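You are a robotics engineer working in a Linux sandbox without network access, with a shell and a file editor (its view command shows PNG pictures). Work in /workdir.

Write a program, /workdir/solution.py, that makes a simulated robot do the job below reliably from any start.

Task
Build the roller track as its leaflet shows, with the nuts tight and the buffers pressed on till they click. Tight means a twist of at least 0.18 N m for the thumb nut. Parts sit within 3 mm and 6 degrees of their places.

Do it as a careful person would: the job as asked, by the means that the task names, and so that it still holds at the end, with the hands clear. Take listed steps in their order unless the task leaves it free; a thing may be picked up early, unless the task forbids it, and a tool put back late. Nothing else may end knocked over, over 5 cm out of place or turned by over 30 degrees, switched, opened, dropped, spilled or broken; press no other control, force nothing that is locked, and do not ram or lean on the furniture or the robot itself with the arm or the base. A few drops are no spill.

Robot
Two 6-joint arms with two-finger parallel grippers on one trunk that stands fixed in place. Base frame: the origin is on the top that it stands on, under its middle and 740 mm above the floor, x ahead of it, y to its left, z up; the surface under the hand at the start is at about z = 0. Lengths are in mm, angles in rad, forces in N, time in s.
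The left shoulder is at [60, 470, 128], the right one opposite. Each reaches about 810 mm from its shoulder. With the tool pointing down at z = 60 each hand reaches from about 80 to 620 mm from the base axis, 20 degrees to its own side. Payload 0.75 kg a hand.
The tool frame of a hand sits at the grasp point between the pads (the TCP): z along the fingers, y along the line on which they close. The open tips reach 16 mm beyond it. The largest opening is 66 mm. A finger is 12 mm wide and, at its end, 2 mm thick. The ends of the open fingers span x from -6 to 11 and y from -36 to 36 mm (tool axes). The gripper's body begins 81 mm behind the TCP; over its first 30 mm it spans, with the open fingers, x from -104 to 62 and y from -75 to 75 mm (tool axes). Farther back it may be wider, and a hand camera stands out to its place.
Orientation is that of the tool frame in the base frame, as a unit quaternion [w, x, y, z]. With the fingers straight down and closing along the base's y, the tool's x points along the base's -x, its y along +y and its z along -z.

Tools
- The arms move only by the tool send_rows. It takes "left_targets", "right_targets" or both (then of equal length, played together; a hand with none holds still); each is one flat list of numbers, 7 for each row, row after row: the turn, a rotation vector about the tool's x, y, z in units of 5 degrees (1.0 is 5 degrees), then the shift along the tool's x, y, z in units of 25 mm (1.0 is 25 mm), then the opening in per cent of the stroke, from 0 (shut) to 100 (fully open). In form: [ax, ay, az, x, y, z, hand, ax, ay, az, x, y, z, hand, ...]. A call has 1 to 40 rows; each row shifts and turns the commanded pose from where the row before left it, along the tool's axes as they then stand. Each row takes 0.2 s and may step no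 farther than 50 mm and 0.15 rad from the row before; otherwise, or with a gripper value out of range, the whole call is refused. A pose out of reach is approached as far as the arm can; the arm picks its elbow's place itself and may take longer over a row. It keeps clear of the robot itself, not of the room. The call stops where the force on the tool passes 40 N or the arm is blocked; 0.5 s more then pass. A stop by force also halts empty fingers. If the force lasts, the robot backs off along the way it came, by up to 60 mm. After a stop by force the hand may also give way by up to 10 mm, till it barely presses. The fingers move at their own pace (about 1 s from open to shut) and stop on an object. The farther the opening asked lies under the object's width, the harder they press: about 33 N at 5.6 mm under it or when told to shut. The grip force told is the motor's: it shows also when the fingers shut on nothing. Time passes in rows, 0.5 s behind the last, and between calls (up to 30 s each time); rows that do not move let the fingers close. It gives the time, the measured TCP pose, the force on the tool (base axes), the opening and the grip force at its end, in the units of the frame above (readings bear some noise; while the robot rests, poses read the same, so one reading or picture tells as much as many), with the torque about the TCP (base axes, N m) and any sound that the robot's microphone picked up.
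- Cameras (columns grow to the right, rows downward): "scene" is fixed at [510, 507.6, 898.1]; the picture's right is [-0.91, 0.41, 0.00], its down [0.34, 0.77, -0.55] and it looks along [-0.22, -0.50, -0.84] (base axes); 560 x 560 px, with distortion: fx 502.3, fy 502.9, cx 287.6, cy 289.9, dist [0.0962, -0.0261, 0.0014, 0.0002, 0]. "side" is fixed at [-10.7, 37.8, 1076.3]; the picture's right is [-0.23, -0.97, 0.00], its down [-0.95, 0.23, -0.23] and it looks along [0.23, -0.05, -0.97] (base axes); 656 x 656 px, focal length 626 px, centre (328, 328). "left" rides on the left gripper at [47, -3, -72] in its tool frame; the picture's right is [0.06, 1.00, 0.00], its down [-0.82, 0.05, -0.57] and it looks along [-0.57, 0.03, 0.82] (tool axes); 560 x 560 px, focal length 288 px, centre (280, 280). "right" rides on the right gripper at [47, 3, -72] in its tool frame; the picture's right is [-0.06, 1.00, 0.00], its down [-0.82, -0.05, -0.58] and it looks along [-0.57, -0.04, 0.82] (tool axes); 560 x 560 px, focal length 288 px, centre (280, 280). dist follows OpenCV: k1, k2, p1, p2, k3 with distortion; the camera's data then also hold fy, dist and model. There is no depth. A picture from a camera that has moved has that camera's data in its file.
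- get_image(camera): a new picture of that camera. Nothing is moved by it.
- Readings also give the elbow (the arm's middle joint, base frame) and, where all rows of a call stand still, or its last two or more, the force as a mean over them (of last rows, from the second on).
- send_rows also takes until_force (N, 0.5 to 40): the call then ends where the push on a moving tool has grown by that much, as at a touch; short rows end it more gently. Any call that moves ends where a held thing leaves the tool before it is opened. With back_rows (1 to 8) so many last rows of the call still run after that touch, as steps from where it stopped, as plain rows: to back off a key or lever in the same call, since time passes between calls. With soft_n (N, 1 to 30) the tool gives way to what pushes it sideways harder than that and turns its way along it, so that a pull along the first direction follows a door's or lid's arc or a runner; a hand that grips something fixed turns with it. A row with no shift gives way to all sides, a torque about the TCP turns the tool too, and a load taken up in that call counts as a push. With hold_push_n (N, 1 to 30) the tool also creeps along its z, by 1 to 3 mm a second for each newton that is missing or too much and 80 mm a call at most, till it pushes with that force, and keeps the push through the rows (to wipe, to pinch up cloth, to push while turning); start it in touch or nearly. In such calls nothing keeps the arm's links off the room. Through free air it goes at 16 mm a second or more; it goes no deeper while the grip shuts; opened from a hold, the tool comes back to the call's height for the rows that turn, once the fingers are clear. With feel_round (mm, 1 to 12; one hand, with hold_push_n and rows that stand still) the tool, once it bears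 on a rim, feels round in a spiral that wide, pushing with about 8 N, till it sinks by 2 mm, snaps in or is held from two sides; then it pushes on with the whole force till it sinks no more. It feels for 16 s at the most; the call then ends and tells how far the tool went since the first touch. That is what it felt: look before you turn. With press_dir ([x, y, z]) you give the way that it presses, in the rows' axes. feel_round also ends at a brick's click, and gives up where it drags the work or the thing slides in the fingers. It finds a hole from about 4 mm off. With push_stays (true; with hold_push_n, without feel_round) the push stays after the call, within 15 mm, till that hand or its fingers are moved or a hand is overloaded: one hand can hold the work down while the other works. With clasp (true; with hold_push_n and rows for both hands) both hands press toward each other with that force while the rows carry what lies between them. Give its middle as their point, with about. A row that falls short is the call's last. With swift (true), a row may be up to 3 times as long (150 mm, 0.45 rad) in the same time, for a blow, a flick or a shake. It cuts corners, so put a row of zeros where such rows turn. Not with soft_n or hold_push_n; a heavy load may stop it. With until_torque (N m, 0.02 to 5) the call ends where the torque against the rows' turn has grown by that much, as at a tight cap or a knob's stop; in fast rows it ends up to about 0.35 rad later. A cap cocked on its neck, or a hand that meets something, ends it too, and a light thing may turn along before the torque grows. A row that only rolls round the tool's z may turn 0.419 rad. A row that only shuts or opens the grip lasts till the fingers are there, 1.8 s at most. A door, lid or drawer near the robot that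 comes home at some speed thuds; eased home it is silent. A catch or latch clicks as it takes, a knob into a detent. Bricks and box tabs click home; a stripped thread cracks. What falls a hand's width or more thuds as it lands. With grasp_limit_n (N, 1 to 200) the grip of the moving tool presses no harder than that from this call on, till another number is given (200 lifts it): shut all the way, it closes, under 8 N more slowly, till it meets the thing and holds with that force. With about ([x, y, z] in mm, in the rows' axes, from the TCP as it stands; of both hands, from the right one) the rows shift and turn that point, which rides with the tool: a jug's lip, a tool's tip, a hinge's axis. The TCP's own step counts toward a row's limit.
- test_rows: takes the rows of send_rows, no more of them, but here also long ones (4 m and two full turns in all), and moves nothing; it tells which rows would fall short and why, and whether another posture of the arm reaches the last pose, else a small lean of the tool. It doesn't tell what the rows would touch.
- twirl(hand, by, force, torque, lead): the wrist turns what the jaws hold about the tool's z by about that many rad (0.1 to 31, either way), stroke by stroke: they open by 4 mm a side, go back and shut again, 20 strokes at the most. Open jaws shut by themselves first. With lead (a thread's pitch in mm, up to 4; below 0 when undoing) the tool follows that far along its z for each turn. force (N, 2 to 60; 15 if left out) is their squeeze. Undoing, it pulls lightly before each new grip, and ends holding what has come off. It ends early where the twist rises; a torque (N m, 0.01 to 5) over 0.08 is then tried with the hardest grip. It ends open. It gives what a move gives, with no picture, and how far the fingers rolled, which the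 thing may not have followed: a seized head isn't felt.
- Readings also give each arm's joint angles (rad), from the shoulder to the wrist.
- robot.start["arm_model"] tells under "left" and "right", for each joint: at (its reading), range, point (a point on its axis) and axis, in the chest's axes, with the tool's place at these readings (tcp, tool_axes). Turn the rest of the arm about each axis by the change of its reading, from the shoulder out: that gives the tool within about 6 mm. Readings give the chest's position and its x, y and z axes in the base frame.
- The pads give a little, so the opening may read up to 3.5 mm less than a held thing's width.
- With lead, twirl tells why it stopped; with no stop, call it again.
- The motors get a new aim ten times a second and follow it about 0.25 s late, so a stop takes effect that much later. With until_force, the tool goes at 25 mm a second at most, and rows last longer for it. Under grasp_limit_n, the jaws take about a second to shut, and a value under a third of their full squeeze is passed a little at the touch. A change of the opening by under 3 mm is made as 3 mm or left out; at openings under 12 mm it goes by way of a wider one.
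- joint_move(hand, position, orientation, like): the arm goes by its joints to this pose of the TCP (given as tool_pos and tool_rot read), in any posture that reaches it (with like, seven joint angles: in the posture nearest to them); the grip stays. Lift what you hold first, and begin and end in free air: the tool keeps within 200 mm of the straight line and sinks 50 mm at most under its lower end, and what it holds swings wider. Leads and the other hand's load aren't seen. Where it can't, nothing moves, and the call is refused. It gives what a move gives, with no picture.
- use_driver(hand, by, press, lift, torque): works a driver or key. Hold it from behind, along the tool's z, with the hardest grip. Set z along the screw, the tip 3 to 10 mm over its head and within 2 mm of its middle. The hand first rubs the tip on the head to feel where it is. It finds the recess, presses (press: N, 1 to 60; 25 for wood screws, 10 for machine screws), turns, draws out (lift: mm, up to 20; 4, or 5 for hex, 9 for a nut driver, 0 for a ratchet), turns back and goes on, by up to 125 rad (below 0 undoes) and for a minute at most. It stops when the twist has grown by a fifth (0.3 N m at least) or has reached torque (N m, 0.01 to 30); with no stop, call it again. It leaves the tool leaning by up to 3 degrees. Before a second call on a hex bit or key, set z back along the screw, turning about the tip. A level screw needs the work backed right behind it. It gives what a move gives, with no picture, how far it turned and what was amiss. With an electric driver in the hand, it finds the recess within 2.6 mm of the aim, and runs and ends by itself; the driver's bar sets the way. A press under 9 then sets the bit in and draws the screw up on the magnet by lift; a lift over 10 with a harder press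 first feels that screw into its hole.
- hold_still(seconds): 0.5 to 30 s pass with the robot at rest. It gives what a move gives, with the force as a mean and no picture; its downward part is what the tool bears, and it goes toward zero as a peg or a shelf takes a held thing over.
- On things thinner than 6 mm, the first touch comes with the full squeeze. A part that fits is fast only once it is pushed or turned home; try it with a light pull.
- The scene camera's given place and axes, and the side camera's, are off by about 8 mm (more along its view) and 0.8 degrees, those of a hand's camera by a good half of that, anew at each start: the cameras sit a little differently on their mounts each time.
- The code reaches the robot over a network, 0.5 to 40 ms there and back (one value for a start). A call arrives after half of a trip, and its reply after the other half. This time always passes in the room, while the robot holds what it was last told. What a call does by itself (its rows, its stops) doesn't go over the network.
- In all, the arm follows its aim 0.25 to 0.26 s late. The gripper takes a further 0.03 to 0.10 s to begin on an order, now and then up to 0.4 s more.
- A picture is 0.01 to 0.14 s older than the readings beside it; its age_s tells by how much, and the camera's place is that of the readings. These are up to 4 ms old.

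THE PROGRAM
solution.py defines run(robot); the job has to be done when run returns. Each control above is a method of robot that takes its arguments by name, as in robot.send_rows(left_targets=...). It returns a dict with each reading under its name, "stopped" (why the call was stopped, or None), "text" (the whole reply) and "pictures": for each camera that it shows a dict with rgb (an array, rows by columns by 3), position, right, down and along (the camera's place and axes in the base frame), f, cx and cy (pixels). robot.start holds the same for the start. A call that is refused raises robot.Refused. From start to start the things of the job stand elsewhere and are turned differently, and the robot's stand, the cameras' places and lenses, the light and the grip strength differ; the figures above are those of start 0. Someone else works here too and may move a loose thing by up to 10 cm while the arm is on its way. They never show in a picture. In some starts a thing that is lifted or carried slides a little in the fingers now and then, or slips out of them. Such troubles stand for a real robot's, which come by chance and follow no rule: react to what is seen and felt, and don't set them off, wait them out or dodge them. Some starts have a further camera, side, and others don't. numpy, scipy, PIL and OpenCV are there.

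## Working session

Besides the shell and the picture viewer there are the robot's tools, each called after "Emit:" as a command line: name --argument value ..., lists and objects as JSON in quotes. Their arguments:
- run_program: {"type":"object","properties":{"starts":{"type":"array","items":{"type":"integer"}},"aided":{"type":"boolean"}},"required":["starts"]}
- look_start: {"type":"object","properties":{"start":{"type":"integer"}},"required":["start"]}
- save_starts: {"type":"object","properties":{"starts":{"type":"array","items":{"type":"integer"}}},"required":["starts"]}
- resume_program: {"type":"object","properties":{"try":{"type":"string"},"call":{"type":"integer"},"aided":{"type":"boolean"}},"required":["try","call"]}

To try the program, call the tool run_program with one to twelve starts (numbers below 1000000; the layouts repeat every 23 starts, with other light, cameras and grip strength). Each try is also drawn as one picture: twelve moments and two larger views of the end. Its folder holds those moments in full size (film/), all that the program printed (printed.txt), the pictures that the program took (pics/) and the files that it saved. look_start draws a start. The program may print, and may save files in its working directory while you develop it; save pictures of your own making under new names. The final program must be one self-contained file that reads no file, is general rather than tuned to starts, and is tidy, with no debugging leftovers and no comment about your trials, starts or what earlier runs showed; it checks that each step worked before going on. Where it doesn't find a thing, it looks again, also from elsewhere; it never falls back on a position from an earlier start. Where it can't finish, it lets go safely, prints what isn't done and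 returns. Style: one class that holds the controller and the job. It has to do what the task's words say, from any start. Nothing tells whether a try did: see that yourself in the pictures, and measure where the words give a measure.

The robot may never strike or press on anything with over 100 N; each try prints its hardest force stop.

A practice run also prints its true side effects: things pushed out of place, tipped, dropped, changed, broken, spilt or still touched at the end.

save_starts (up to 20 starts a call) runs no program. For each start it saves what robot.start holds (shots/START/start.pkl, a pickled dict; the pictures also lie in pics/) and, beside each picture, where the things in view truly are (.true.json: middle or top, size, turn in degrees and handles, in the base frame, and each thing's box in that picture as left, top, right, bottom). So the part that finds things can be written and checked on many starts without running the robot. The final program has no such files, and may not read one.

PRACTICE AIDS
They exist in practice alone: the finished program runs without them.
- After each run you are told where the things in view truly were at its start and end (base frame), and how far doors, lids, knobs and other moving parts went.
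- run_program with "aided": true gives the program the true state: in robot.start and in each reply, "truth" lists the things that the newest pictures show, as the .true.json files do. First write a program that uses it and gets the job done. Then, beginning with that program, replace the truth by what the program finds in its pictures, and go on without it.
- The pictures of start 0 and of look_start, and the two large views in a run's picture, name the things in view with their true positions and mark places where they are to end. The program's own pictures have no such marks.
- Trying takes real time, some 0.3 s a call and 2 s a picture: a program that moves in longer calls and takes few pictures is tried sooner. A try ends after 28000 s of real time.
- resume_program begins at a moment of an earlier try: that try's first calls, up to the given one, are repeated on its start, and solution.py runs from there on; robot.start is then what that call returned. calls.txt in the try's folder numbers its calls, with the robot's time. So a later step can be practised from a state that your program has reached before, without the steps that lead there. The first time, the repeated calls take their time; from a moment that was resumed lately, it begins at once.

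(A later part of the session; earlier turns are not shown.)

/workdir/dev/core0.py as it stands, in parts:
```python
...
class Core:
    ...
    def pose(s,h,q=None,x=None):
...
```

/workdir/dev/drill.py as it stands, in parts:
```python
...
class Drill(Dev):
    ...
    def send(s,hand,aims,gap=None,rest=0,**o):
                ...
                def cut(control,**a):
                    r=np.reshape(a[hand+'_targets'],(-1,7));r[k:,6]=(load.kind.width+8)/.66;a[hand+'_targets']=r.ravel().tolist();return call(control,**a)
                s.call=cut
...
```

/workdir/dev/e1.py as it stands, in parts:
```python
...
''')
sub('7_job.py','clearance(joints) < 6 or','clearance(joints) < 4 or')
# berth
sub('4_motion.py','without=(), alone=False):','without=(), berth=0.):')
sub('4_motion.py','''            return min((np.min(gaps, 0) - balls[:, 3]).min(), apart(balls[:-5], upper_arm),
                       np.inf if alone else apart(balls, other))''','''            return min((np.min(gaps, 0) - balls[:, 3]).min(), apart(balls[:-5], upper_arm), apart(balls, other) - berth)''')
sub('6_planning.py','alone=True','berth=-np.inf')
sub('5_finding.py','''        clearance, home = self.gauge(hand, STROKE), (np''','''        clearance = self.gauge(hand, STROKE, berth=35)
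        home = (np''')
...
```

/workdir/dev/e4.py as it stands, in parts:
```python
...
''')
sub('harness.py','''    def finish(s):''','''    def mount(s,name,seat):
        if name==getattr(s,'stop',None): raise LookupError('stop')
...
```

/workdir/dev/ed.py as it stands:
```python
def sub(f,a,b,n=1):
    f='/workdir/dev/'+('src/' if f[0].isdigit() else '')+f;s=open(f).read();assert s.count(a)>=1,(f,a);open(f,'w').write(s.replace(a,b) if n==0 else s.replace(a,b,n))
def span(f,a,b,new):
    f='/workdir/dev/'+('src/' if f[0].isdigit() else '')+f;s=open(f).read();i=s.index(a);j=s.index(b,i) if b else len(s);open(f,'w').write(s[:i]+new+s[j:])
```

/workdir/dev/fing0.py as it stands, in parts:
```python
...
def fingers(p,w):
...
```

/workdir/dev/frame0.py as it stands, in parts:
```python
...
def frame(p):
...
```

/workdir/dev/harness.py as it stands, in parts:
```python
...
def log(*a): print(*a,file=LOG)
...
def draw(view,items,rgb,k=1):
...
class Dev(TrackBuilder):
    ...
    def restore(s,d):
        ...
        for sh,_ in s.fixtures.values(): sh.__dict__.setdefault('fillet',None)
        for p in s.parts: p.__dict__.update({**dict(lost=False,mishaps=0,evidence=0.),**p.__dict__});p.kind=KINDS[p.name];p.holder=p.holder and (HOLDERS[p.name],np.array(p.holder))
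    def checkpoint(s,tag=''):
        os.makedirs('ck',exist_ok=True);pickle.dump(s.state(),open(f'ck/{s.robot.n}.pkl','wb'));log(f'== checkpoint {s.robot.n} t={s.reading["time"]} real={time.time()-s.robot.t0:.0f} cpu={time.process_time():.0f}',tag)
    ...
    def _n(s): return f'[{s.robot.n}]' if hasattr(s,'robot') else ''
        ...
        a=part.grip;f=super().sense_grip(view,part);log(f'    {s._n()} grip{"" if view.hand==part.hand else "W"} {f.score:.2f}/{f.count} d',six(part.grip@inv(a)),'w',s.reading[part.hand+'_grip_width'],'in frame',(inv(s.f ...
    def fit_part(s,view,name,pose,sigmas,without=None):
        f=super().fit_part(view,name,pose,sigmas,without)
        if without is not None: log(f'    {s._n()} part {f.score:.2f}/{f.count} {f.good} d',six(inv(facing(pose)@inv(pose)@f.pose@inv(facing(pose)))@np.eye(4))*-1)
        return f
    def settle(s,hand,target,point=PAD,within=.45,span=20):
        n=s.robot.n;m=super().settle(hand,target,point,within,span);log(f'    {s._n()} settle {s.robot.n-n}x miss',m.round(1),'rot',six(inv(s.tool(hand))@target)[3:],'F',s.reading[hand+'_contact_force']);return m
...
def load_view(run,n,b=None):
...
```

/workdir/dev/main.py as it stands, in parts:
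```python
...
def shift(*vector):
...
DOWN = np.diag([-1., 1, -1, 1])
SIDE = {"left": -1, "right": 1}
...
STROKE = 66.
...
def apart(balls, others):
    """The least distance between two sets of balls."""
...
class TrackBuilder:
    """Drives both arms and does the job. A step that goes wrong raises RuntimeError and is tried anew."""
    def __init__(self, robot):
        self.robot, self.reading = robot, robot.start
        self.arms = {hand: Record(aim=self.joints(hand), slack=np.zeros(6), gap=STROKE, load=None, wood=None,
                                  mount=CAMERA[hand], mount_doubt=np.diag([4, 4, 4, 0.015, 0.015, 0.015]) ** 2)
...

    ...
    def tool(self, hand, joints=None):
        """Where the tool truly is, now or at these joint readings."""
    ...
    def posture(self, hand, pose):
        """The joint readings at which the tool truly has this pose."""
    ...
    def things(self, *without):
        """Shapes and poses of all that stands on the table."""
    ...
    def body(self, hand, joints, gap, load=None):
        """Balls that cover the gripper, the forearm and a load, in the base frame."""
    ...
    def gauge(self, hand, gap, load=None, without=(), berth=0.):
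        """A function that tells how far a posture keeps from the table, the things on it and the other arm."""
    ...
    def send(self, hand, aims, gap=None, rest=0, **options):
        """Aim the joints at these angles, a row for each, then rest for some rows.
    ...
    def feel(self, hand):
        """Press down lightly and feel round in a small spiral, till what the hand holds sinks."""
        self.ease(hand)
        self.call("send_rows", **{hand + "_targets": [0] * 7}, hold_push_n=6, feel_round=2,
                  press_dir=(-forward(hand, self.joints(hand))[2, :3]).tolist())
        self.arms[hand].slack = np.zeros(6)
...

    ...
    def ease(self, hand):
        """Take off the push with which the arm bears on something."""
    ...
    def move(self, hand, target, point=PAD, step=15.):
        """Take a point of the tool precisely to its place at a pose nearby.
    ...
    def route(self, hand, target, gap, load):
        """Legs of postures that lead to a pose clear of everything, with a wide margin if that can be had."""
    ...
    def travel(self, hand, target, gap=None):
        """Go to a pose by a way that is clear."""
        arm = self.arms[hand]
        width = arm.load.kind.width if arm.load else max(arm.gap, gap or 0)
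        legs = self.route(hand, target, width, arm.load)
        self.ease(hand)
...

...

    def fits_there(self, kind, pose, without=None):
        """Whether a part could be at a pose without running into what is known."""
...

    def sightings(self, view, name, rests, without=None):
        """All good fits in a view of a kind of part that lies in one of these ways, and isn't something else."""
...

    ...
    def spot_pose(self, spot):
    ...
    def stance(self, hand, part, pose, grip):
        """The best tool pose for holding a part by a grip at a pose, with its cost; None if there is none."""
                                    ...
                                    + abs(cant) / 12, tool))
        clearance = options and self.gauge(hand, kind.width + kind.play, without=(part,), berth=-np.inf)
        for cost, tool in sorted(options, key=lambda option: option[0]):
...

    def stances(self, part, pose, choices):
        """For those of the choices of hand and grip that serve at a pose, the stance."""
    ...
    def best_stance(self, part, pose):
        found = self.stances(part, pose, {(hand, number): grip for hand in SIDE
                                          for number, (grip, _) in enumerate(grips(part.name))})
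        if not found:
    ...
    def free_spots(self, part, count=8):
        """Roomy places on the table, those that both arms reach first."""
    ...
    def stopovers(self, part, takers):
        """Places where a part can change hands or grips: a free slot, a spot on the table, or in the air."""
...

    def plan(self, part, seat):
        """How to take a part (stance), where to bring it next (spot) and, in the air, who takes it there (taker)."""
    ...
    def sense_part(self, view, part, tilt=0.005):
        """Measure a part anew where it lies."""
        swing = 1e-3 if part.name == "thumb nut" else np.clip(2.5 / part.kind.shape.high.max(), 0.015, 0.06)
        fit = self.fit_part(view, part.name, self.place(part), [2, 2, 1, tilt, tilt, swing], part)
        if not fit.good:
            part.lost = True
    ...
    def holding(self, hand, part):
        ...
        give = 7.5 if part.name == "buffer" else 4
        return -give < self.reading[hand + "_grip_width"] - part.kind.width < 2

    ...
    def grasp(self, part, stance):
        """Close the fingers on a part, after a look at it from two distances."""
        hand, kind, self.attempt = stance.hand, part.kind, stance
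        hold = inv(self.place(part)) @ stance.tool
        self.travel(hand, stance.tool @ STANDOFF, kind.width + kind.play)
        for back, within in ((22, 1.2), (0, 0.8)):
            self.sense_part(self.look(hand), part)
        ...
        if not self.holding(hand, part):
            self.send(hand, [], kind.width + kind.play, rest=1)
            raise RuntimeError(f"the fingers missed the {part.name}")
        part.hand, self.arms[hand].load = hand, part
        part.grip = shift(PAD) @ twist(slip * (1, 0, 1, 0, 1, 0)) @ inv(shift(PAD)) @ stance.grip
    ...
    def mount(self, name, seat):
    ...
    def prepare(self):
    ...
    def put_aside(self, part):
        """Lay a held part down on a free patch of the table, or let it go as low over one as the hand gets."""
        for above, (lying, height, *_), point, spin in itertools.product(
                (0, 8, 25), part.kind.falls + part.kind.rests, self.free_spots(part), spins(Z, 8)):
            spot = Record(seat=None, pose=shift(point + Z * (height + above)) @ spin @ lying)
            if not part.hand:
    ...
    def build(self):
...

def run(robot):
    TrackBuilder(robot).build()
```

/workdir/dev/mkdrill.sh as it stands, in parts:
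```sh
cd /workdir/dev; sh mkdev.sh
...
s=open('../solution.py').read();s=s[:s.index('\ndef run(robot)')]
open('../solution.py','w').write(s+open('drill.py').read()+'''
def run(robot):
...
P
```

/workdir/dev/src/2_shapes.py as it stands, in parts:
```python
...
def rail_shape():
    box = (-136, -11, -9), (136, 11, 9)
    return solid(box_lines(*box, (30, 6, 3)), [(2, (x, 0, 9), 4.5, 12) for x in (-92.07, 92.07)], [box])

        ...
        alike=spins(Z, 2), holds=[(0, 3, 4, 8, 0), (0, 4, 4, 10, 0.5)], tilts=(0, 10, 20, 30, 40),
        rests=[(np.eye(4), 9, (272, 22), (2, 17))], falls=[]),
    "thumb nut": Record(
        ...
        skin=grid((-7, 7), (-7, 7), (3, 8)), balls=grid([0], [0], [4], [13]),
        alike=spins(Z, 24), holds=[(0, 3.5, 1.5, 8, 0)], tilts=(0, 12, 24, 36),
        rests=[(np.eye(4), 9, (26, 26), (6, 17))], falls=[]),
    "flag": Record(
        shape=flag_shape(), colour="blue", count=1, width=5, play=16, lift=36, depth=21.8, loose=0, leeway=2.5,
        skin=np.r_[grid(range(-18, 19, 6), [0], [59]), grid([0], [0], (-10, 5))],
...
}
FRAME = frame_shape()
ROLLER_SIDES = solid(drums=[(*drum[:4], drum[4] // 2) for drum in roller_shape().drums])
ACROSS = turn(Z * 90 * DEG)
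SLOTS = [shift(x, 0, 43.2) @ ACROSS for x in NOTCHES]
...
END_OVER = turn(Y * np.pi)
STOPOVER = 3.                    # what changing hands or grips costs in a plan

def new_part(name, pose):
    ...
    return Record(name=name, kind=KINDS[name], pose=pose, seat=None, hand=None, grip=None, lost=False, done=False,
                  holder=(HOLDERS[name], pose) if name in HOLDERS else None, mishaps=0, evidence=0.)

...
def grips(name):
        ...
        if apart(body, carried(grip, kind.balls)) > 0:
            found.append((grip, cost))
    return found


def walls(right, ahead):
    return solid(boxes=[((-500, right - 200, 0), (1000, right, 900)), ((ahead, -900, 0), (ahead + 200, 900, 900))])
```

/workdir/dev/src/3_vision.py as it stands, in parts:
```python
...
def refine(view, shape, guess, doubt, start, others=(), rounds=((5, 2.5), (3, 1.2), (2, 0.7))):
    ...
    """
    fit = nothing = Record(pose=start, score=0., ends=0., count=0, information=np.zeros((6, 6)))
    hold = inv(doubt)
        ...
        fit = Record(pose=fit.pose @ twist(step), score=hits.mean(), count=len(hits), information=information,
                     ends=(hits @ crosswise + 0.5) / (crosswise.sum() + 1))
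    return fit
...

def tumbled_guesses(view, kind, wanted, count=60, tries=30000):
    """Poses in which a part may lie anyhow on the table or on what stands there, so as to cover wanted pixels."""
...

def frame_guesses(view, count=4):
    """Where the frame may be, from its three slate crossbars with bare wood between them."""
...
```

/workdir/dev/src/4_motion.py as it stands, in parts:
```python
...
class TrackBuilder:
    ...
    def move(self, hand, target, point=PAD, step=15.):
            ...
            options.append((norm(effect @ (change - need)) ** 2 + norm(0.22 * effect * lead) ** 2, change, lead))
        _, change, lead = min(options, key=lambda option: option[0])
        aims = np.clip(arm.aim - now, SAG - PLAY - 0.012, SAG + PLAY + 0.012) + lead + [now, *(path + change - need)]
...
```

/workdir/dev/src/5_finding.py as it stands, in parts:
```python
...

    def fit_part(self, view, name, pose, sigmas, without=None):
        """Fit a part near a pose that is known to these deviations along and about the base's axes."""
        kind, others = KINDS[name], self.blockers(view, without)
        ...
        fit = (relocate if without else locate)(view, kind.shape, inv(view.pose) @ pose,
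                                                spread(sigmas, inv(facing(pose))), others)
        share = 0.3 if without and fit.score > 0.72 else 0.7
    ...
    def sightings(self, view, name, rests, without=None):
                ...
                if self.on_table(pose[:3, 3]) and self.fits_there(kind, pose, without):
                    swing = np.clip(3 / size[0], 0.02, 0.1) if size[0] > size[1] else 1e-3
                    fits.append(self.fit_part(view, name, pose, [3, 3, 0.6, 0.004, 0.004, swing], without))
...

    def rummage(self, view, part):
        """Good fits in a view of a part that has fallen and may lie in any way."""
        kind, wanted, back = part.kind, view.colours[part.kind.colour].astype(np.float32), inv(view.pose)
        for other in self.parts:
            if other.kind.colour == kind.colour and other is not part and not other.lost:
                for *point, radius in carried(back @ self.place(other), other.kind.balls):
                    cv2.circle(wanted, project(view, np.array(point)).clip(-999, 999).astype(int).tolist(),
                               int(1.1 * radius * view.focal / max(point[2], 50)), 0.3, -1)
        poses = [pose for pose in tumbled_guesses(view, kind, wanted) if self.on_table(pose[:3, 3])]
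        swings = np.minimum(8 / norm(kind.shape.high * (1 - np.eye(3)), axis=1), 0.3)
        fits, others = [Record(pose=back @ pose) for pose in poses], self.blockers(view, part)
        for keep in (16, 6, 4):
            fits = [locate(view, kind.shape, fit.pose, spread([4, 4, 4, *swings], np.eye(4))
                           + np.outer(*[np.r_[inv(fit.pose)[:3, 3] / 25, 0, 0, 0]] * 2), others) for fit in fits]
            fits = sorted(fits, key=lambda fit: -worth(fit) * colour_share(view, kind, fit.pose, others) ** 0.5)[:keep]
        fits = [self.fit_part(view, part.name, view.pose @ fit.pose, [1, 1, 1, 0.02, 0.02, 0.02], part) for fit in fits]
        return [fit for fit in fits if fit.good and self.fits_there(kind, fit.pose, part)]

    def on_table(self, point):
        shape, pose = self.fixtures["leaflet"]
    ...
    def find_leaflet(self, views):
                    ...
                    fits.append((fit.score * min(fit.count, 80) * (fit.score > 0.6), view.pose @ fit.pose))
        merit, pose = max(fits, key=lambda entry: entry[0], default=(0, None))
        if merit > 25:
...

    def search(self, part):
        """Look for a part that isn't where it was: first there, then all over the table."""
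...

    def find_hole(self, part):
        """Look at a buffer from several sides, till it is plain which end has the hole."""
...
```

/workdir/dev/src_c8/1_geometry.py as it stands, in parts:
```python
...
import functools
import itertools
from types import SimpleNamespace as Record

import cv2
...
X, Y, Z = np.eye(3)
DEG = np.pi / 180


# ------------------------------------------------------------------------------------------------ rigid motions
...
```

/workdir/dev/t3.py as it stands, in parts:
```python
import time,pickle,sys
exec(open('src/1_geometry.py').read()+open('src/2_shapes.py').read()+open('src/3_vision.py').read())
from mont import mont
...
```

View /tmp/a.png

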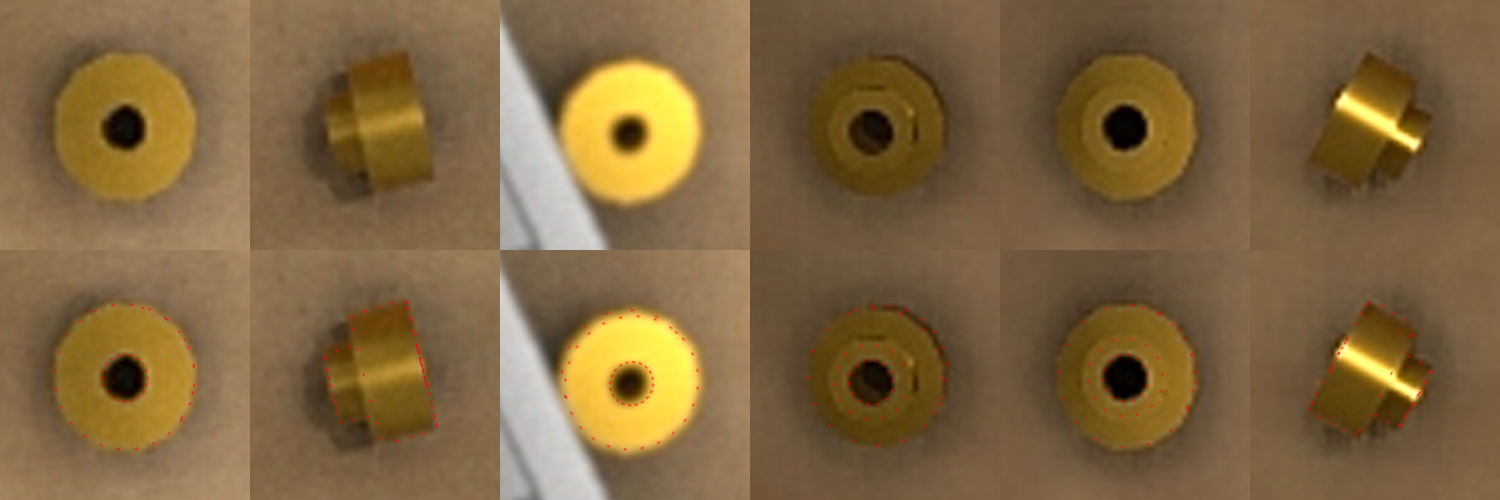

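```bash
cd /workdir/dev; export OMP_NUM_THREADS=1; python - <<'E'
from ed import *
# vision
sub('3_vision.py','information=np.zeros((6, 6)))','information=np.zeros((6, 6)), doubt=doubt)')
sub('3_vision.py','(crosswise.sum() + 1))','(crosswise.sum() + 1), doubt=inv(information + hold))')
span('3_vision.py','def tumbled_guesses','def frame_guesses','''def tumbled_guesses(view, kind, known, tries=30000):
    """Poses, best first, in which a part that lies anyhow would fill pixels of its colour, apart from known balls."""
    random, skin = np.random.default_rng(0), np.r_[kind.skin, kind.balls[:, :3]]
    wanted, taken = view.colours[kind.colour], np.zeros(view.free.shape, np.uint8)
    for *point, radius in carried(inv(view.pose), known):
        cv2.circle(taken, project(view, np.array(point)).clip(-999, 999).astype(int).tolist(),
                   int(1.1 * radius * view.focal / max(point[2], 50)), 1, -1)
    cover = cv2.GaussianBlur(np.where(view.free, wanted * (1 - 0.7 * taken), 0.4).astype(np.float32), (0, 0), 3)
    pixels = np.argwhere(cover > 0.6)[:, ::-1]
    if not len(pixels):
        return
    turns = Rotation.random(tries, random).as_matrix()
    heights = turns[:, 2] @ kind.balls[:, :3].T
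    middle = (kind.balls[:, 3] - heights).max(1) + 55 * random.random(tries) ** 3
    rays = np.c_[(random.choice(pixels, tries) - view.centre) / view.focal, np.ones(tries)] @ view.pose[:3, :3].T
    points = view.pose[:3, 3] + rays * ((middle - view.pose[2, 3]) / np.minimum(rays[:, 2], -0.1))[:, None]
    placed = apply(inv(view.pose), skin @ turns.transpose(0, 2, 1) + points[:, None])
    cover -= cv2.blur(cover, (61, 61)) ** 4         # a wide patch is something else
    merit = sample(cover, project(view, placed)).mean(1) * (middle + heights.max(1) < 95) * (rays[:, 2] < -0.6)
    order = np.argsort(-merit)[:tries // 20]
    while len(order):
        yield np.r_[np.c_[turns[order[0]], points[order[0]]], [[0, 0, 0, 1]]]
        order = order[norm(placed[order] - placed[order[0]], axis=2).max(1) > 8 + kind.shape.high.max() / 12]


''')
# finding
sub('5_finding.py','''sigmas, without=None):
        """Fit a part near a pose that is known to these deviations along and about the base's axes."""''','''sigmas, without=None, doubt=0.):
        """Fit a part near a pose that is known to these deviations along and about the base's axes, and a doubt."""''')
sub('5_finding.py','spread(sigmas, inv(facing(pose))), others)','spread(sigmas, inv(facing(pose))) + doubt, others)')
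sub('5_finding.py','swing = np.clip(3 / size[0], 0.02, 0.1) if size[0] > size[1] else 1e-3','swing = np.clip(3 / size[0], 0.02, 0.12) if size[0] > size[1] else 1e-3')
span('5_finding.py','    def rummage','    def on_table','''    def rummage(self, view, part):
        """Plain fits in a view of a part that has fallen on something and may lie in any way."""
        kind, others = part.kind, self.blockers(view, part)
        known = [carried(self.place(other), other.kind.balls) for other in self.parts if not other.lost]
        known += [carried(self.frame, FRAME_BALLS)] * (kind.colour in ("grey", "black"))
        poses = (pose for pose in tumbled_guesses(view, kind, np.vstack(known)) if self.on_table(pose[:3, 3]))
        fits = [Record(pose=inv(view.pose) @ pose) for pose in itertools.islice(poses, 60)]
        doubt = np.diag([4, 4, 4, *np.minimum(8 / norm(kind.shape.high * (1 - np.eye(3)), axis=1), 0.3)]) ** 2
        for keep in (16, 8, 6):
            depths = [np.r_[inv(fit.pose)[:3, 3] / 25, 0, 0, 0] for fit in fits]
            fits = sorted((locate(view, kind.shape, fit.pose, doubt + np.outer(depth, depth), others)
                           for fit, depth in zip(fits, depths)),
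                          key=lambda fit: -worth(fit) * colour_share(view, kind, fit.pose, others) ** 0.5)[:keep]
        fits = [self.fit_part(view, part.name, view.pose @ fit.pose, [3, 3, 5, 0.1, 0.1, 0.1], part) for fit in fits]
        return [fit for fit in fits if fit.good and fit.score > 0.72 and self.fits_there(kind, fit.pose, part)]

''')
span('5_finding.py','    def search(self','    def find_hole','''    def identify(self, view, part):
        """How a lost part lies, if a view shows it. A closer look from the side decides between the guesses."""
        likely = self.sightings(view, part.name, part.kind.rests + part.kind.falls, part)
        likely.append(self.fit_part(view, part.name, self.place(part), [2, 2, 2, 0.03, 0.03, 0.03], part))
        likely = sorted((fit for fit in likely if fit.good), key=worth)[-8:]
        guesses = [(worth(fit) + 0.25, fit) for fit in likely] + [(worth(fit), fit) for fit in self.rummage(view, part)]
        found = guesses[:len(likely)]
        for closer in self.glances((fit.pose[:, 3], 0, -8, 160) for _, fit in sorted(guesses, key=FIRST)[-1:]):
            for merit, fit in guesses:
                again = self.fit_part(closer, part.name, fit.pose, [1, 1, 0.5] + [0.004] * 3, part, 3 * fit.doubt)
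                moved = norm((again.pose - fit.pose)[:, 3])
                found += [(merit + worth(again) - 0.03 * moved, again)] * bool(again.good and moved < 20)
        return max(found, key=FIRST, default=(0, None))[1]

    def search(self, part):
        """Look for a part that isn't where it was: first there, then all over the table."""
        last = self.place(part)[:2, 3]
        points = sorted(LOOKOUTS, key=lambda point: norm(point - last))
        for view in self.glances([(last, 0), (last, 50), *((point, yaw) for yaw in (0, -50) for point in points)]):
            best = self.identify(view, part)
            if best:
                part.lost, part.evidence = False, 0.
                self.put(part, best.pose)
                self.weigh(part, [best])
                if part.holder and abs(best.pose[2, 3] - part.holder[1][2, 3]) < 4 and best.pose[2, 2] > 0.98:
                    part.holder = part.holder[0], best.pose
                return
        raise LookupError(f"the {part.name} can't be found")

''')
sub('1_geometry.py','import itertools\n','import itertools\nimport operator\n')
sub('1_geometry.py','DEG = np.pi / 180\n','DEG = np.pi / 180\nFIRST = operator.itemgetter(0)\n')
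sub('4_motion.py','key=lambda option: option[0]','key=FIRST');sub('6_planning.py','key=lambda option: option[0]','key=FIRST');sub('5_finding.py','key=lambda entry: entry[0]','key=FIRST')
# shapes
sub('2_shapes.py','FRAME = frame_shape()\n','FRAME = frame_shape()\nFRAME_BALLS = grid(range(-160, 161, 10), (-76, 76), (12, 26, 40), [13])\n')
sub('2_shapes.py','''        rests=[(np.eye(4), 9, (26, 26), (6, 17))], falls=[]),''','''        rests=[(np.eye(4), 9, (26, 26), (6, 17))],
        falls=[(spin @ turn(Y * tilt * DEG), height, (26, width), (12,)) for tilt, height, width, ways in (
            (90, 13, 20, 12), (50, 11, 24, 12), (180, 9, 26, 1)) for spin in spins(Z, ways)]),''')
sub('2_shapes.py','''(272, 22), (2, 17))], falls=[]),''','''(272, 22), (2, 17))], falls=[(turn(X * 90 * DEG), 11, (272, 18), (2, 21))]),''')
sub('2_shapes.py','''    return solid(box_lines(*box, (30, 6, 3)), [(2, (x, 0, 9), 4.5, 12) for x in (-92.07, 92.07)], [box])''','''    holes = [(2, (x, 0, z), 4.5, 12) for x in (-92.07, 92.07) for z in (9, -9)]
    return solid(box_lines(*box, (30, 6, 3)), holes, [box])''')
E
sh mk.sh; cat > t63.py <<'E'
from t62 import *
import harness
harness.log=lambda *a:None
ims=[];want=sys.argv[1].split(',');C=list(cases(*sys.argv[2:]))
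for (run,n,name,i),(run2,n2,_,i2) in zip(C,C[1:]):
    if not any(w in name for w in want) or (run,i)!=(run2,i2): continue
    v,b=load_view(run,n);v2,_=load_view(run,n2);p=b.parts[i];t=truth_of(v,b,p)
    if t is None or (round(t['centre'][2])==KINDS[name].rests[0][1] and ('roller' in name or t.get('tilt',0)<3) and not os.environ.get('ALL')): continue
    t0=time.time();out=[]
    for a,c in ((v,v2),(v2,v)):
        b.glances=lambda w:[c for _ in w];f=b.identify(a,p)
        out.append('| -' if f is None else '| %.2f/%d d%.0f z%.0f t%.0f'%(f.score,f.count,norm(f.pose[:2,3]-t['centre'][:2]),f.pose[2,3],np.arccos(f.pose[2,2])/DEG if 'roller' not in name else f.pose[2,0]/DEG))
    print(run[-3:],n,name.split()[0],'z%d t%d'%(t['centre'][2],t.get('tilt',0)),'%.0fs'%(time.time()-t0),*out)
E
(python t63.py roller,plate 029 > /tmp/o2 2>&1 &  python t63.py nut,rail,flag 029 2>&1 | tail -22; wait; tail -20 /tmp/o2)
```

```text
Traceback (most recent call last):
  File "/workdir/dev/t63.py", line 11, in <module>
    b.glances=lambda w:[c for _ in w];f=b.identify(a,p)
                                        ~~~~~~~~~~^^^^^
  File "/workdir/dev/main.py", line 1299, in identify
    again = self.fit_part(closer, part.name, fit.pose, [1, 1, 0.5] + [0.004] * 3, part, 3 * fit.doubt)
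TypeError: Dev.fit_part() takes from 5 to 6 positional arguments but 7 were given
Traceback (most recent call last):
  File "/workdir/dev/t63.py", line 11, in <module>
    b.glances=lambda w:[c for _ in w];f=b.identify(a,p)
                                        ~~~~~~~~~~^^^^^
  File "/workdir/dev/main.py", line 1299, in identify
    again = self.fit_part(closer, part.name, fit.pose, [1, 1, 0.5] + [0.004] * 3, part, 3 * fit.doubt)
TypeError: Dev.fit_part() takes from 5 to 6 positional arguments but 7 were given
```

```bash
cd /workdir/dev; export OMP_NUM_THREADS=1; python - <<'E'
h=open('harness.py').read()
h=h.replace('''sigmas,without=None):
        f=super().fit_part(view,name,pose,sigmas,without)
        if without is not None: log''','''sigmas,without=None,doubt=0.):
        f=super().fit_part(view,name,pose,sigmas,without,doubt)
        if without is not None and not getattr(s,'quiet',0): log''')
h=h.replace('''    def settle(s,''','''    def identify(s,view,part):
        s.quiet=1;f=super().identify(view,part);s.quiet=0
        t=f and min((t for t in getattr(getattr(s,'robot',0),'truth',0) or [] if part.name in t['name']),key=lambda t:norm(f.pose[:3,3]-t['centre']),default=None)
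        log(f'    {s._n()} IDENT {part.name}',f and f'{f.score:.2f}/{f.count} {f.pose[:3,3].round()} up {f.pose[2,:3].round(1)}',t and (t['centre'],t.get('tilt',0)));return f
    def settle(s,''')
open('harness.py','w').write(h)
E
(python t63.py roller,plate 029 > /tmp/o2 2>&1 &  python t63.py nut,rail,flag 029 2>&1 | tail -22; wait; tail -20 /tmp/o2)
```

```text
140 152 thumb z13 t90 30s | 0.77/57 d3 z13 t90 | 0.84/69 d3 z13 t90
140 167 flag z15 t102 16s | 0.81/39 d3 z14 t102 | -
141 214 rail z45 t31 39s | 0.78/128 d10 z45 t148 | 0.77/128 d10 z45 t32
146 102 thumb z11 t50 32s | 0.88/61 d6 z11 t50 | 0.87/60 d6 z11 t50
147 119 thumb z13 t90 30s | 0.79/55 d1 z13 t90 | 0.82/61 d1 z13 t90
147 152 thumb z11 t50 38s | 0.90/62 d2 z13 t50 | 0.90/59 d2 z13 t50
147 166 flag z66 t3 18s | - | 0.82/68 d1 z65 t3
147 203 rail z11 t90 39s | 0.98/123 d2 z11 t94 | 0.85/130 d2 z11 t90
147 227 rail z11 t90 33s | 0.97/109 d2 z12 t90 | 0.98/120 d4 z10 t80
153 126 thumb z9 t180 28s | 0.92/49 d3 z9 t0 | 0.84/52 d3 z9 t0
153 143 thumb z11 t50 26s | 0.94/61 d3 z12 t50 | 0.90/62 d2 z13 t50
153 164 thumb z13 t90 27s | 0.82/60 d4 z13 t90 | 0.81/52 d3 z13 t90
153 196 flag z26 t93 18s | 0.92/88 d3 z24 t91 | 0.90/87 d4 z24 t92
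153 255 rail z29 t0 25s | 0.97/72 d1 z29 t0 | 0.97/119 d1 z29 t0
140 300 steel z26 t15 44s | 0.63/76 d6 z20 t-0 | 0.73/82 d10 z-2 t4
140 319 steel z30 t22 28s | 0.74/76 d5 z28 t0 | 0.72/77 d5 z28 t1
141 351 steel z36 t35 30s | 0.81/88 d10 z32 t-17 | 0.82/84 d9 z32 t17
146 321 steel z14 t153 34s | 0.84/85 d5 z14 t0 | 0.96/38 d5 z14 t0
146 352 steel z33 t131 49s | 0.75/55 d11 z13 t-0 | 0.63/75 d9 z13 t-0
147 265 brake z14 t23 25s | 0.85/65 d2 z11 t-3 | 0.90/86 d1 z12 t-3
147 281 brake z14 t23 25s | 0.87/77 d1 z14 t-0 | 0.85/75 d1 z14 t-0
153 313 brake z30 t24 28s | 0.92/77 d3 z30 t-6 | 0.88/79 d2 z31 t3
153 331 steel z30 t13 40s | 0.74/68 d1 z24 t10 | -
153 347 steel z30 t12 46s | 0.72/78 d2 z25 t-9 | 0.73/84 d2 z27 t10
```

```bash
cd /workdir/dev; export OMP_NUM_THREADS=1; cat > t66.py <<'E'
from t62 import *
import harness
harness.log=lambda *a:None
A=[];B=[]
for run,n,name,i in cases('029'):
    if (run[-3:],n) not in (('140',300),('146',352),('153',333),('153',347)): continue
    v,b=load_view(run,n);p=b.parts[i];t=truth_of(v,b,p)
    f=max([b.fit_part(v,name,shift(t['centre'])@turn(Z*(t['yaw']+90+y)*DEG)@turn(Y*q),[5,5,1,.1,.1,.1]) for y in (-10,0,10) for q in (-.25,0,.25)],key=worth)
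    R=b.rummage(v,p)
    print(n,'%.2f/%d e%.2f'%(f.score,f.count,f.ends),f.pose[2].round(2),'col %.2f'%colour_share(v,p.kind,inv(v.pose)@f.pose,b.blockers(v,p)),b.fits_there(p.kind,f.pose,p),[(round(r.score,2),(r.pose-f.pose)[:3,3].round().tolist()) for r in R[:2]])
    px=project(v,apply(inv(v.pose),f.pose[:3,3]));k=2
    A.append(cv2.getRectSubPix(draw(v,[(p.kind.shape,inv(v.pose)@f.pose,b.blockers(v,p))],v.rgb,k),(380,380),tuple(map(float,px*k))))
    B.append(cv2.resize(np.dstack([v.colours['grey']*255,v.free*60,v.free*60]).astype(np.uint8),(380,380)))
cv2.imwrite('/tmp/a.png',np.vstack([np.hstack(A),np.hstack(B)]))
E
python t66.py
```

```text
300 0.70/83 e0.81 [ 0.07  0.    1.   27.  ] col 1.00 True []
352 0.74/86 e0.88 [ 0.24  0.01  0.97 32.01] col 1.00 True [(np.float64(0.73), [1.0, 0.0, -2.0])]
333 0.69/70 e0.71 [-0.2  -0.02  0.98 29.07] col 1.00 True []
347 0.74/85 e0.74 [-0.18  0.    0.98 29.14] col 1.00 True [(np.float64(0.74), [0.0, 0.0, -3.0]), (np.float64(0.75), [0.0, 1.0, -3.0])]
```

View /tmp/a.png

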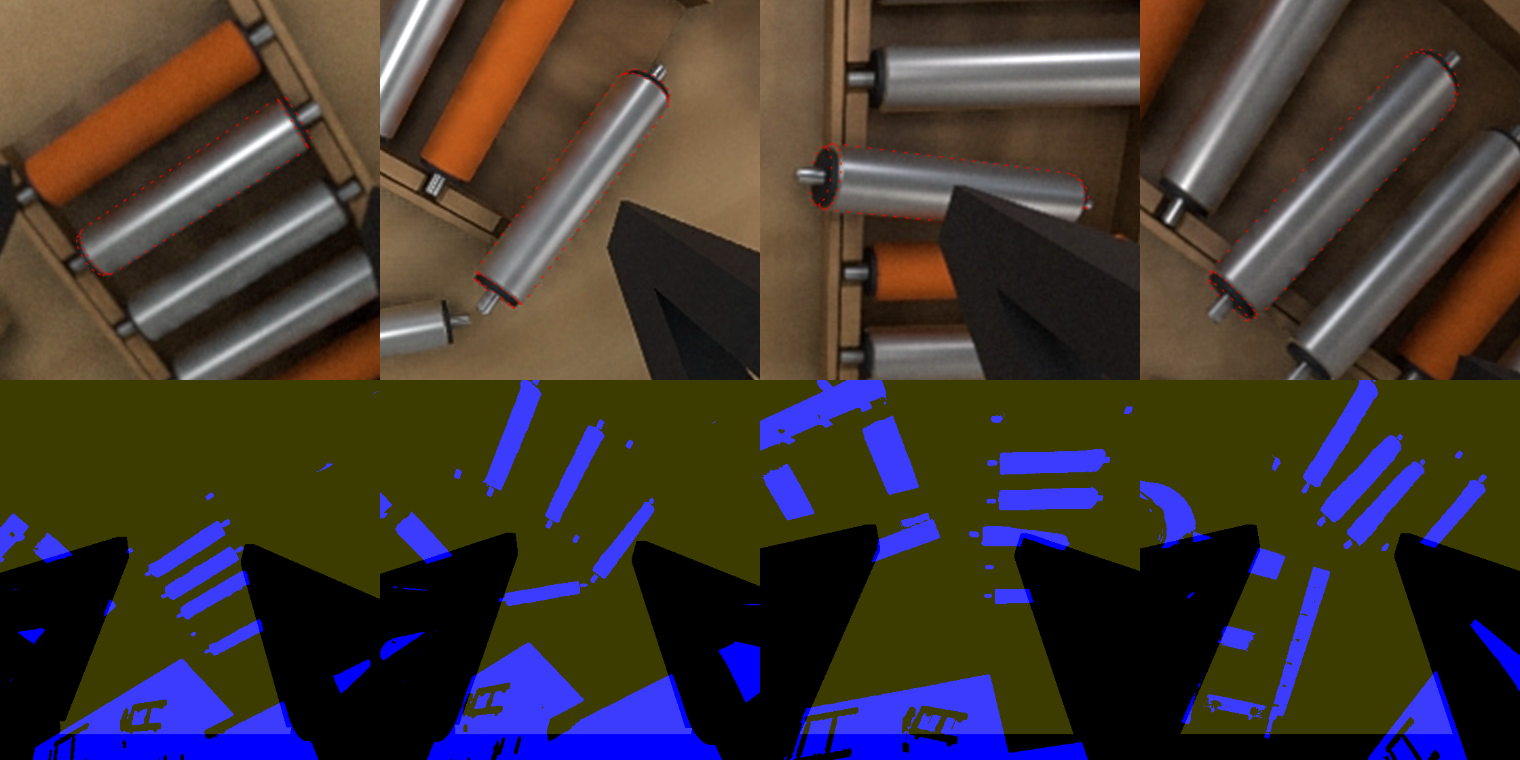

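```bash
cd /workdir/dev; export OMP_NUM_THREADS=1; python - <<'E'
from ed import *
sub('5_finding.py','fit.good and fit.score > 0.72 and self.fits_there','fit.good and fit.score > 0.66 and self.fits_there')
sub('5_finding.py','worth(fit) + 0.25','worth(fit) + 0.15')
sub('5_finding.py','part.lost, part.evidence = False, 0.','part.lost, part.evidence, part.doubt = False, 0., 3 * best.doubt')
sub('2_shapes.py','mishaps=0, evidence=0.)','mishaps=0, evidence=0., doubt=0.)')
sub('2_shapes.py','tilts=(0, 12, 24, 36),','tilts=(0, 12, 24, 36, 48, 58, 122, 135),')
sub('2_shapes.py','''STOPOVER = 3. ''','''EDGE_WIDTHS = {"rail": 18, "flag": 12}     # what the fingers close on when such a part has fallen over
EDGE_GRIPS = {"rail": [(shift(4, 0, 12) @ DOWN @ turn(X * way * DEG), 0) for way in (90, -90)],
              "flag": [(shift(4, 0, reach) @ DOWN @ turn(Y * tilt * DEG) @ turn(Z * way * DEG) @ turn(X * 90 * DEG),
                        reach / 3 + abs(tilt) / 10) for reach, tilt, way in grid((10, 14.5), (0, 20, -20), (90, -90))]}
STOPOVER = 3. ''')
sub('2_shapes.py','''            found.append((grip, cost))
    return found
''','''            found.append((grip, cost))
    return found + EDGE_GRIPS.get(name, [])


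def breadth(part, grip):
    """How wide a part is between the fingers."""
    return EDGE_WIDTHS.get(part.name, part.kind.width) if abs(grip[1, 1]) < 0.7 else part.kind.width
''')
sub('4_motion.py','gap=STROKE, load=None, wood=None,','gap=STROKE, load=None, span=0, wood=None,')
sub('4_motion.py','width = arm.load.kind.width if arm.load else max(arm.gap, gap or 0)\n        legs = self.route(hand, target, width, arm.load)','legs = self.route(hand, target, arm.span if arm.load else max(arm.gap, gap or 0), arm.load)')
sub('6_planning.py','self.gauge(hand, kind.width + kind.play, without=(part,), berth=-np.inf)','self.gauge(hand, breadth(part, grip) + kind.play, without=(part,), berth=-np.inf)')
span('6_planning.py','    def plan(self',None,'''    def turnovers(self, part):
        """Places where a part that has fallen over gets halfway up: a flag in the air, a nut on its side, and a rail
        on an edge, from where it tips onto its face."""
        if part.name == "flag":
            return [Record(seat=None, pose=shift(x, 0, 190) @ turn(X * tilt * DEG), air=True)
                    for x, tilt in grid((300, 360), (45, -45))]
        halfway = {"thumb nut": [(90, 13)], "rail": [(36, 16), (36, 21)]}.get(part.name, [])
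        poses = (shift(point + Z * height) @ spin @ turn(X * tilt * DEG)
                 for tilt, height in halfway for point in self.free_spots(part, 16) for spin in spins(Z, 12))
        return (Record(seat=None, pose=pose, air=False) for pose in poses if self.fits_there(part.kind, pose, part, 8))

    def relays(self, part, spot, starts, ends):
        """The plans that bring a part to a stopover by one of some stances, and on from there by one of others."""
        there = self.stances(part, self.spot_pose(spot), {key: each.grip for key, each in {**starts, **ends}.items()})
        for first, second in itertools.product(starts.keys() & there.keys(), ends.keys() & there.keys()):
            giver, taker = there[first], there[second]
            if not spot.air or giver.hand != taker.hand and 3 < apart(*(
                    self.body(one.hand, self.posture(one.hand, one.tool), breadth(part, one.grip) + part.kind.play)
                    for one in (giver, taker))):
                yield Record(stance=starts[first], spot=spot, giver=giver, taker=taker, cost=STOPOVER + sum(
                    each.cost for each in (starts[first], giver, taker, ends[second])) + first[2] + second[2])

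    def plan(self, part, seat):
        """How to take a part (stance), where to bring it next (spot) and, in the air, who takes it there (taker)."""
        choices = self.choices(part)
        if part.hand:
            starts = {(part.hand, -1, 0): Record(hand=part.hand, grip=part.grip, cost=0)}
            choices[part.hand, -1, 0] = part.grip
        else:
            starts = self.stances(part, self.place(part), choices)
        ends = self.stances(part, self.frame @ seat, choices)
        plans = [Record(stance=starts[key], spot=Record(seat=seat, air=False),
                        cost=starts[key].cost + end.cost + key[2]) for key, end in ends.items() if key in starts]
        if starts and ends:
            least = min(start.cost for start in starts.values()) + min(end.cost for end in ends.values()) + STOPOVER
            for spot in self.stopovers(part, {end.hand for end in ends.values()}):
                if not any(plan.cost < least + (plan.spot.seat is not seat) * 2.5 for plan in plans):
                    plans += self.relays(part, spot, starts, ends)
            from_top = {key: Record(grip=grip, cost=0) for key, grip in choices.items() if grip[2, 2] < -0.6}
            for spot in itertools.takewhile(lambda _: not plans, () if plans else self.turnovers(part)):
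                plans += self.relays(part, spot, starts, from_top)
        if not plans:
            part.lost = part.hand is None
            raise RuntimeError(f"no way to bring the {part.name} to its place")
        return min(plans, key=lambda plan: plan.cost)
''')
sub('6_planning.py','''    def stances(self''','''    def choices(self, part):
        """All grips on a part, each under its hand, its number and its cost."""
        return {(hand, number, cost): grip for hand in SIDE for number, (grip, cost) in enumerate(grips(part.name))}

    def stances(self''')
sub('6_planning.py','''self.stances(part, pose, {(hand, number): grip for hand in SIDE
                                          for number, (grip, _) in enumerate(grips(part.name))})''','self.stances(part, pose, self.choices(part))')
span('5_finding.py','    def fits_there','    def sightings','''    def fits_there(self, kind, pose, without=None, margin=-5):
        """Whether a part could be at a pose without running into what is known."""
        balls, own = apply(pose, kind.balls[:, :3]), without and HOLDERS.get(without.name)
        return all((distance(shape, apply(inv(at), balls)) - kind.balls[:, 3]).min() > margin
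                   for shape, at in self.things(without) if shape is not TRAY and shape is not own)

''')
sub('7_job.py','''        swing = 1e-3 if part.name == "thumb nut" else np.clip(2.5 / part.kind.shape.high.max(), 0.015, 0.06)
        fit = self.fit_part(view, part.name, self.place(part), [2, 2, 1, tilt, tilt, swing], part)
''','''        pose, swing = self.place(part), np.clip(2.5 / part.kind.shape.high.max(), 0.015, 0.06)
        if part.name == "thumb nut" and abs(pose[2, 2]) > 0.95:
            swing = 1e-3
        fit = self.fit_part(view, part.name, pose, [2, 2, 1, tilt, tilt, swing], part, part.doubt)
''')
sub('7_job.py','- part.kind.width < 2','- self.arms[hand].span < 2')
sub('7_job.py','''        hand, kind, self.attempt = stance.hand, part.kind, stance
        hold = inv(self.place(part)) @ stance.tool
        self.travel(hand, stance.tool @ STANDOFF, kind.width + kind.play)
''','''        hand, arm, self.attempt = stance.hand, self.arms[stance.hand], stance
        hold, arm.span = inv(self.place(part)) @ stance.tool, breadth(part, stance.grip)
        self.travel(hand, stance.tool @ STANDOFF, arm.span + part.kind.play)
''')
sub('7_job.py','''            self.send(hand, [], kind.width + kind.play, rest=1)
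            raise RuntimeError(f"the fingers missed''','''            self.send(hand, [], arm.span + part.kind.play, rest=1)
            raise RuntimeError(f"the fingers missed''')
sub('7_job.py','part.hand, self.arms[hand].load = hand, part','part.hand, part.doubt, arm.load = hand, 0., part')
sub('7_job.py','''        self.ease(hand)
        self.send(hand, [], kind.width + kind.play, rest=1)
        self.move(hand, self.tool(hand) @ STANDOFF''','''        self.ease(hand)
        self.send(hand, [], self.arms[hand].span + kind.play, rest=1)
        self.move(hand, self.tool(hand) @ STANDOFF''')
sub('7_job.py','part.kind.falls + part.kind.rests, self.free_spots(part)','sorted(part.kind.rests + part.kind.falls, key=lambda rest: rest[1])[:2], self.free_spots(part)')
open('src/9_end.py','w').write('\n\ndef run(robot):\n    TrackBuilder(robot).build()\n')
h=open('harness.py').read().replace('dict(lost=False,mishaps=0,evidence=0.)','dict(lost=False,mishaps=0,evidence=0.,doubt=0.)').replace("    def checkpoint(s,","        for a in s.arms.values(): a.__dict__.setdefault('span',a.load.kind.width if a.load else 0)\n    def checkpoint(s,");open('harness.py','w').write(h)
d=open('drill.py').read().replace('(load.kind.width+8)','(s.arms[hand].span+8)')
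d+='''    def exercise(s,todo):
        s.prepare();rnd=random.Random(int(s.frame[0,3]*1000));s.quota=0
        for name,count,drops in todo:
            for seat in STEPS[name][:count]:
                s.quota,s.rnd=drops,rnd
                try: s.mount(name,seat);log('  RESULT',name,'ok')
                except Exception as e:
                    log('  RESULT',name,'FAILED',e);s.drop=None
                    for a in s.arms.values():
                        if a.load: s.put_aside(a.load)
                    s.parts=[p for p in s.parts if not p.lost]
                    for p in s.parts: p.mishaps*=10
    def pick(s,part,stance):
        s.drop=None
        if getattr(s,'quota',0) and stance.grip[2,2]<-.75 or getattr(s,'quota',0) and part.name=='buffer':
            s.drop=s.rnd.randint(7,16)+part.kind.lift//16
            try: super().pick(part,stance)
            except s.mishaps: s.drop=None;raise
            s.quota-=1
        else: super().pick(part,stance)
    def screw_on(s,part,spot): return True
'''
open('drill.py','w').write(d)
E
sh mkdrill.sh "exercise([('steel roller',2,2),('brake roller',1,2),('buffer',1,2),('stop plate',1,1),('rail',2,2),('thumb nut',4,2),('flag',1,2)])"; awk 'length>120' main.py
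cat > t67.py <<'E'
from t62 import *
import harness
harness.log=lambda *a:None
C=list(cases('029'))
for (run,n,name,i),(run2,n2,_,i2) in zip(C,C[1:]):
    if f'{run[-3:]}/{n}' not in sys.argv[1:]: continue
    v,b=load_view(run,n);v2,_=load_view(run,n2);p=b.parts[i];t=truth_of(v,b,p);b.glances=lambda w:[v2 for _ in w];f=b.identify(v,p)
    b.put(p,f.pose@(END_OVER if t.get('tilt')==180 else np.eye(4)));p.lost=False;t0=time.time()
    try: P=TrackBuilder.plan(b,p,STEPS[name][0]);print(run[-3:],n,name,f.pose[:3,3].round(),P.stance.hand,'%.1f'%P.cost,P.stance.grip[2,:3].round(1),b.spot_pose(P.spot)[:3,3].round(),b.spot_pose(P.spot)[2,:3].round(1),'%.0fs'%(time.time()-t0))
    except RuntimeError as e: print(run[-3:],n,e,f.pose[:3,3].round(),len(b.stances(p,f.pose,b.choices(p))),'%.0fs'%(time.time()-t0))
E
python t67.py 140/152 140/167 141/214 146/102 147/119 147/152 147/203 141/351 2>&1 | tail -9 & python t67.py 147/227 153/126 153/143 153/164 153/196 153/255 146/352 153/347 2>&1 | tail -9; wait
```

```text
                (0, 8, 25), sorted(part.kind.rests + part.kind.falls, key=lambda rest: rest[1])[:2], self.free_spots(part), spins(Z, 8)):
146 352 steel roller [429. 300.  13.] left 4.6 [ 0.  0. -1.] [ 286. -133.   43.] [0. 0. 1.] 1s
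147 227 no way to bring the rail to its place [367. -48.  12.] 0 0s
153 126 no way to bring the thumb nut to its place [ 266. -414.    5.] 1 1s
153 143 thumb nut [ 425. -388.   12.] right 7.9 [ 0.6  0.  -0.8] [330. -60.   9.] [0. 0. 1.] 5s
153 164 thumb nut [ 544. -415.   17.] right 8.7 [-0.6  0.  -0.8] [330. -60.   9.] [0. 0. 1.] 5s
153 196 no way to bring the flag to its place [ 403. -529.   24.] 0 0s
153 255 rail [203. -82.  29.] right 0.8 [ 0.  0. -1.] [260. -90.  59.] [0. 0. 1.] 1s
153 347 steel roller [230. 166.  25.] left 2.0 [ 0.  0. -1.] [ 194. -171.   43.] [0. 0. 1.] 1s
140 152 thumb nut [ 592. -379.   13.] right 10.1 [0.8 0.  0.5] [ 90. 120.  13.] [0. 1. 0.] 8s
140 167 flag [ 530. -445.   14.] right 10.8 [ 0. -1. -0.] [300.   0. 190.] [ 0.  -0.7  0.7] 1s
141 214 no way to bring the rail to its place [414. -58.  45.] 0 0s
141 351 steel roller [390. 200.  32.] left 1.7 [ 0.2  0.  -1. ] [301. -98.  43.] [0. 0. 1.] 1s
146 102 thumb nut [162. -87.  11.] left 11.1 [-0.8  0.  -0.5] [105.  60.  13.] [0. 1. 0.] 4s
147 119 thumb nut [ 241. -264.   13.] right 10.1 [-0.8  0.  -0.5] [315.  15.  13.] [0. 1. 0.] 4s
147 152 thumb nut [ 599. -323.   13.] right 6.9 [ 0.4  0.  -0.9] [ 225. -105.    9.] [0. 0. 1.] 7s
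147 203 rail [374. -46.  11.] right 9.7 [ 0.  1. -0.] [ 90. 165.  16.] [0.  0.6 0.8] 13s
```

```bash
cd /workdir/dev; export OMP_NUM_THREADS=1; python - <<'E'
from ed import *
sub('7_job.py','''        for above, (lying, height, *_), point, spin in itertools.product(
                (0, 8, 25), sorted(part.kind.rests + part.kind.falls, key=lambda rest: rest[1])[:2], self.free_spots(part), spins(Z, 8)):
''','''        lowest = sorted(part.kind.rests + part.kind.falls, key=lambda rest: rest[1])[:2]
        for above, (lying, height, *_), point, spin in itertools.product(
                (0, 8, 25), lowest, self.free_spots(part), spins(Z, 8)):
''')
E
sh mkdrill.sh "exercise([('steel roller',2,2),('brake roller',1,2),('buffer',1,2),('stop plate',1,1),('rail',2,2),('thumb nut',4,2),('flag',1,2)])"; awk 'length>120' main.py; sed -i 's/^\( *\)print(f"\(trying\|not done\)/\1log(f"\2/' ../solution.py; python -m py_compile ../solution.py
```

```text
(no output)
```

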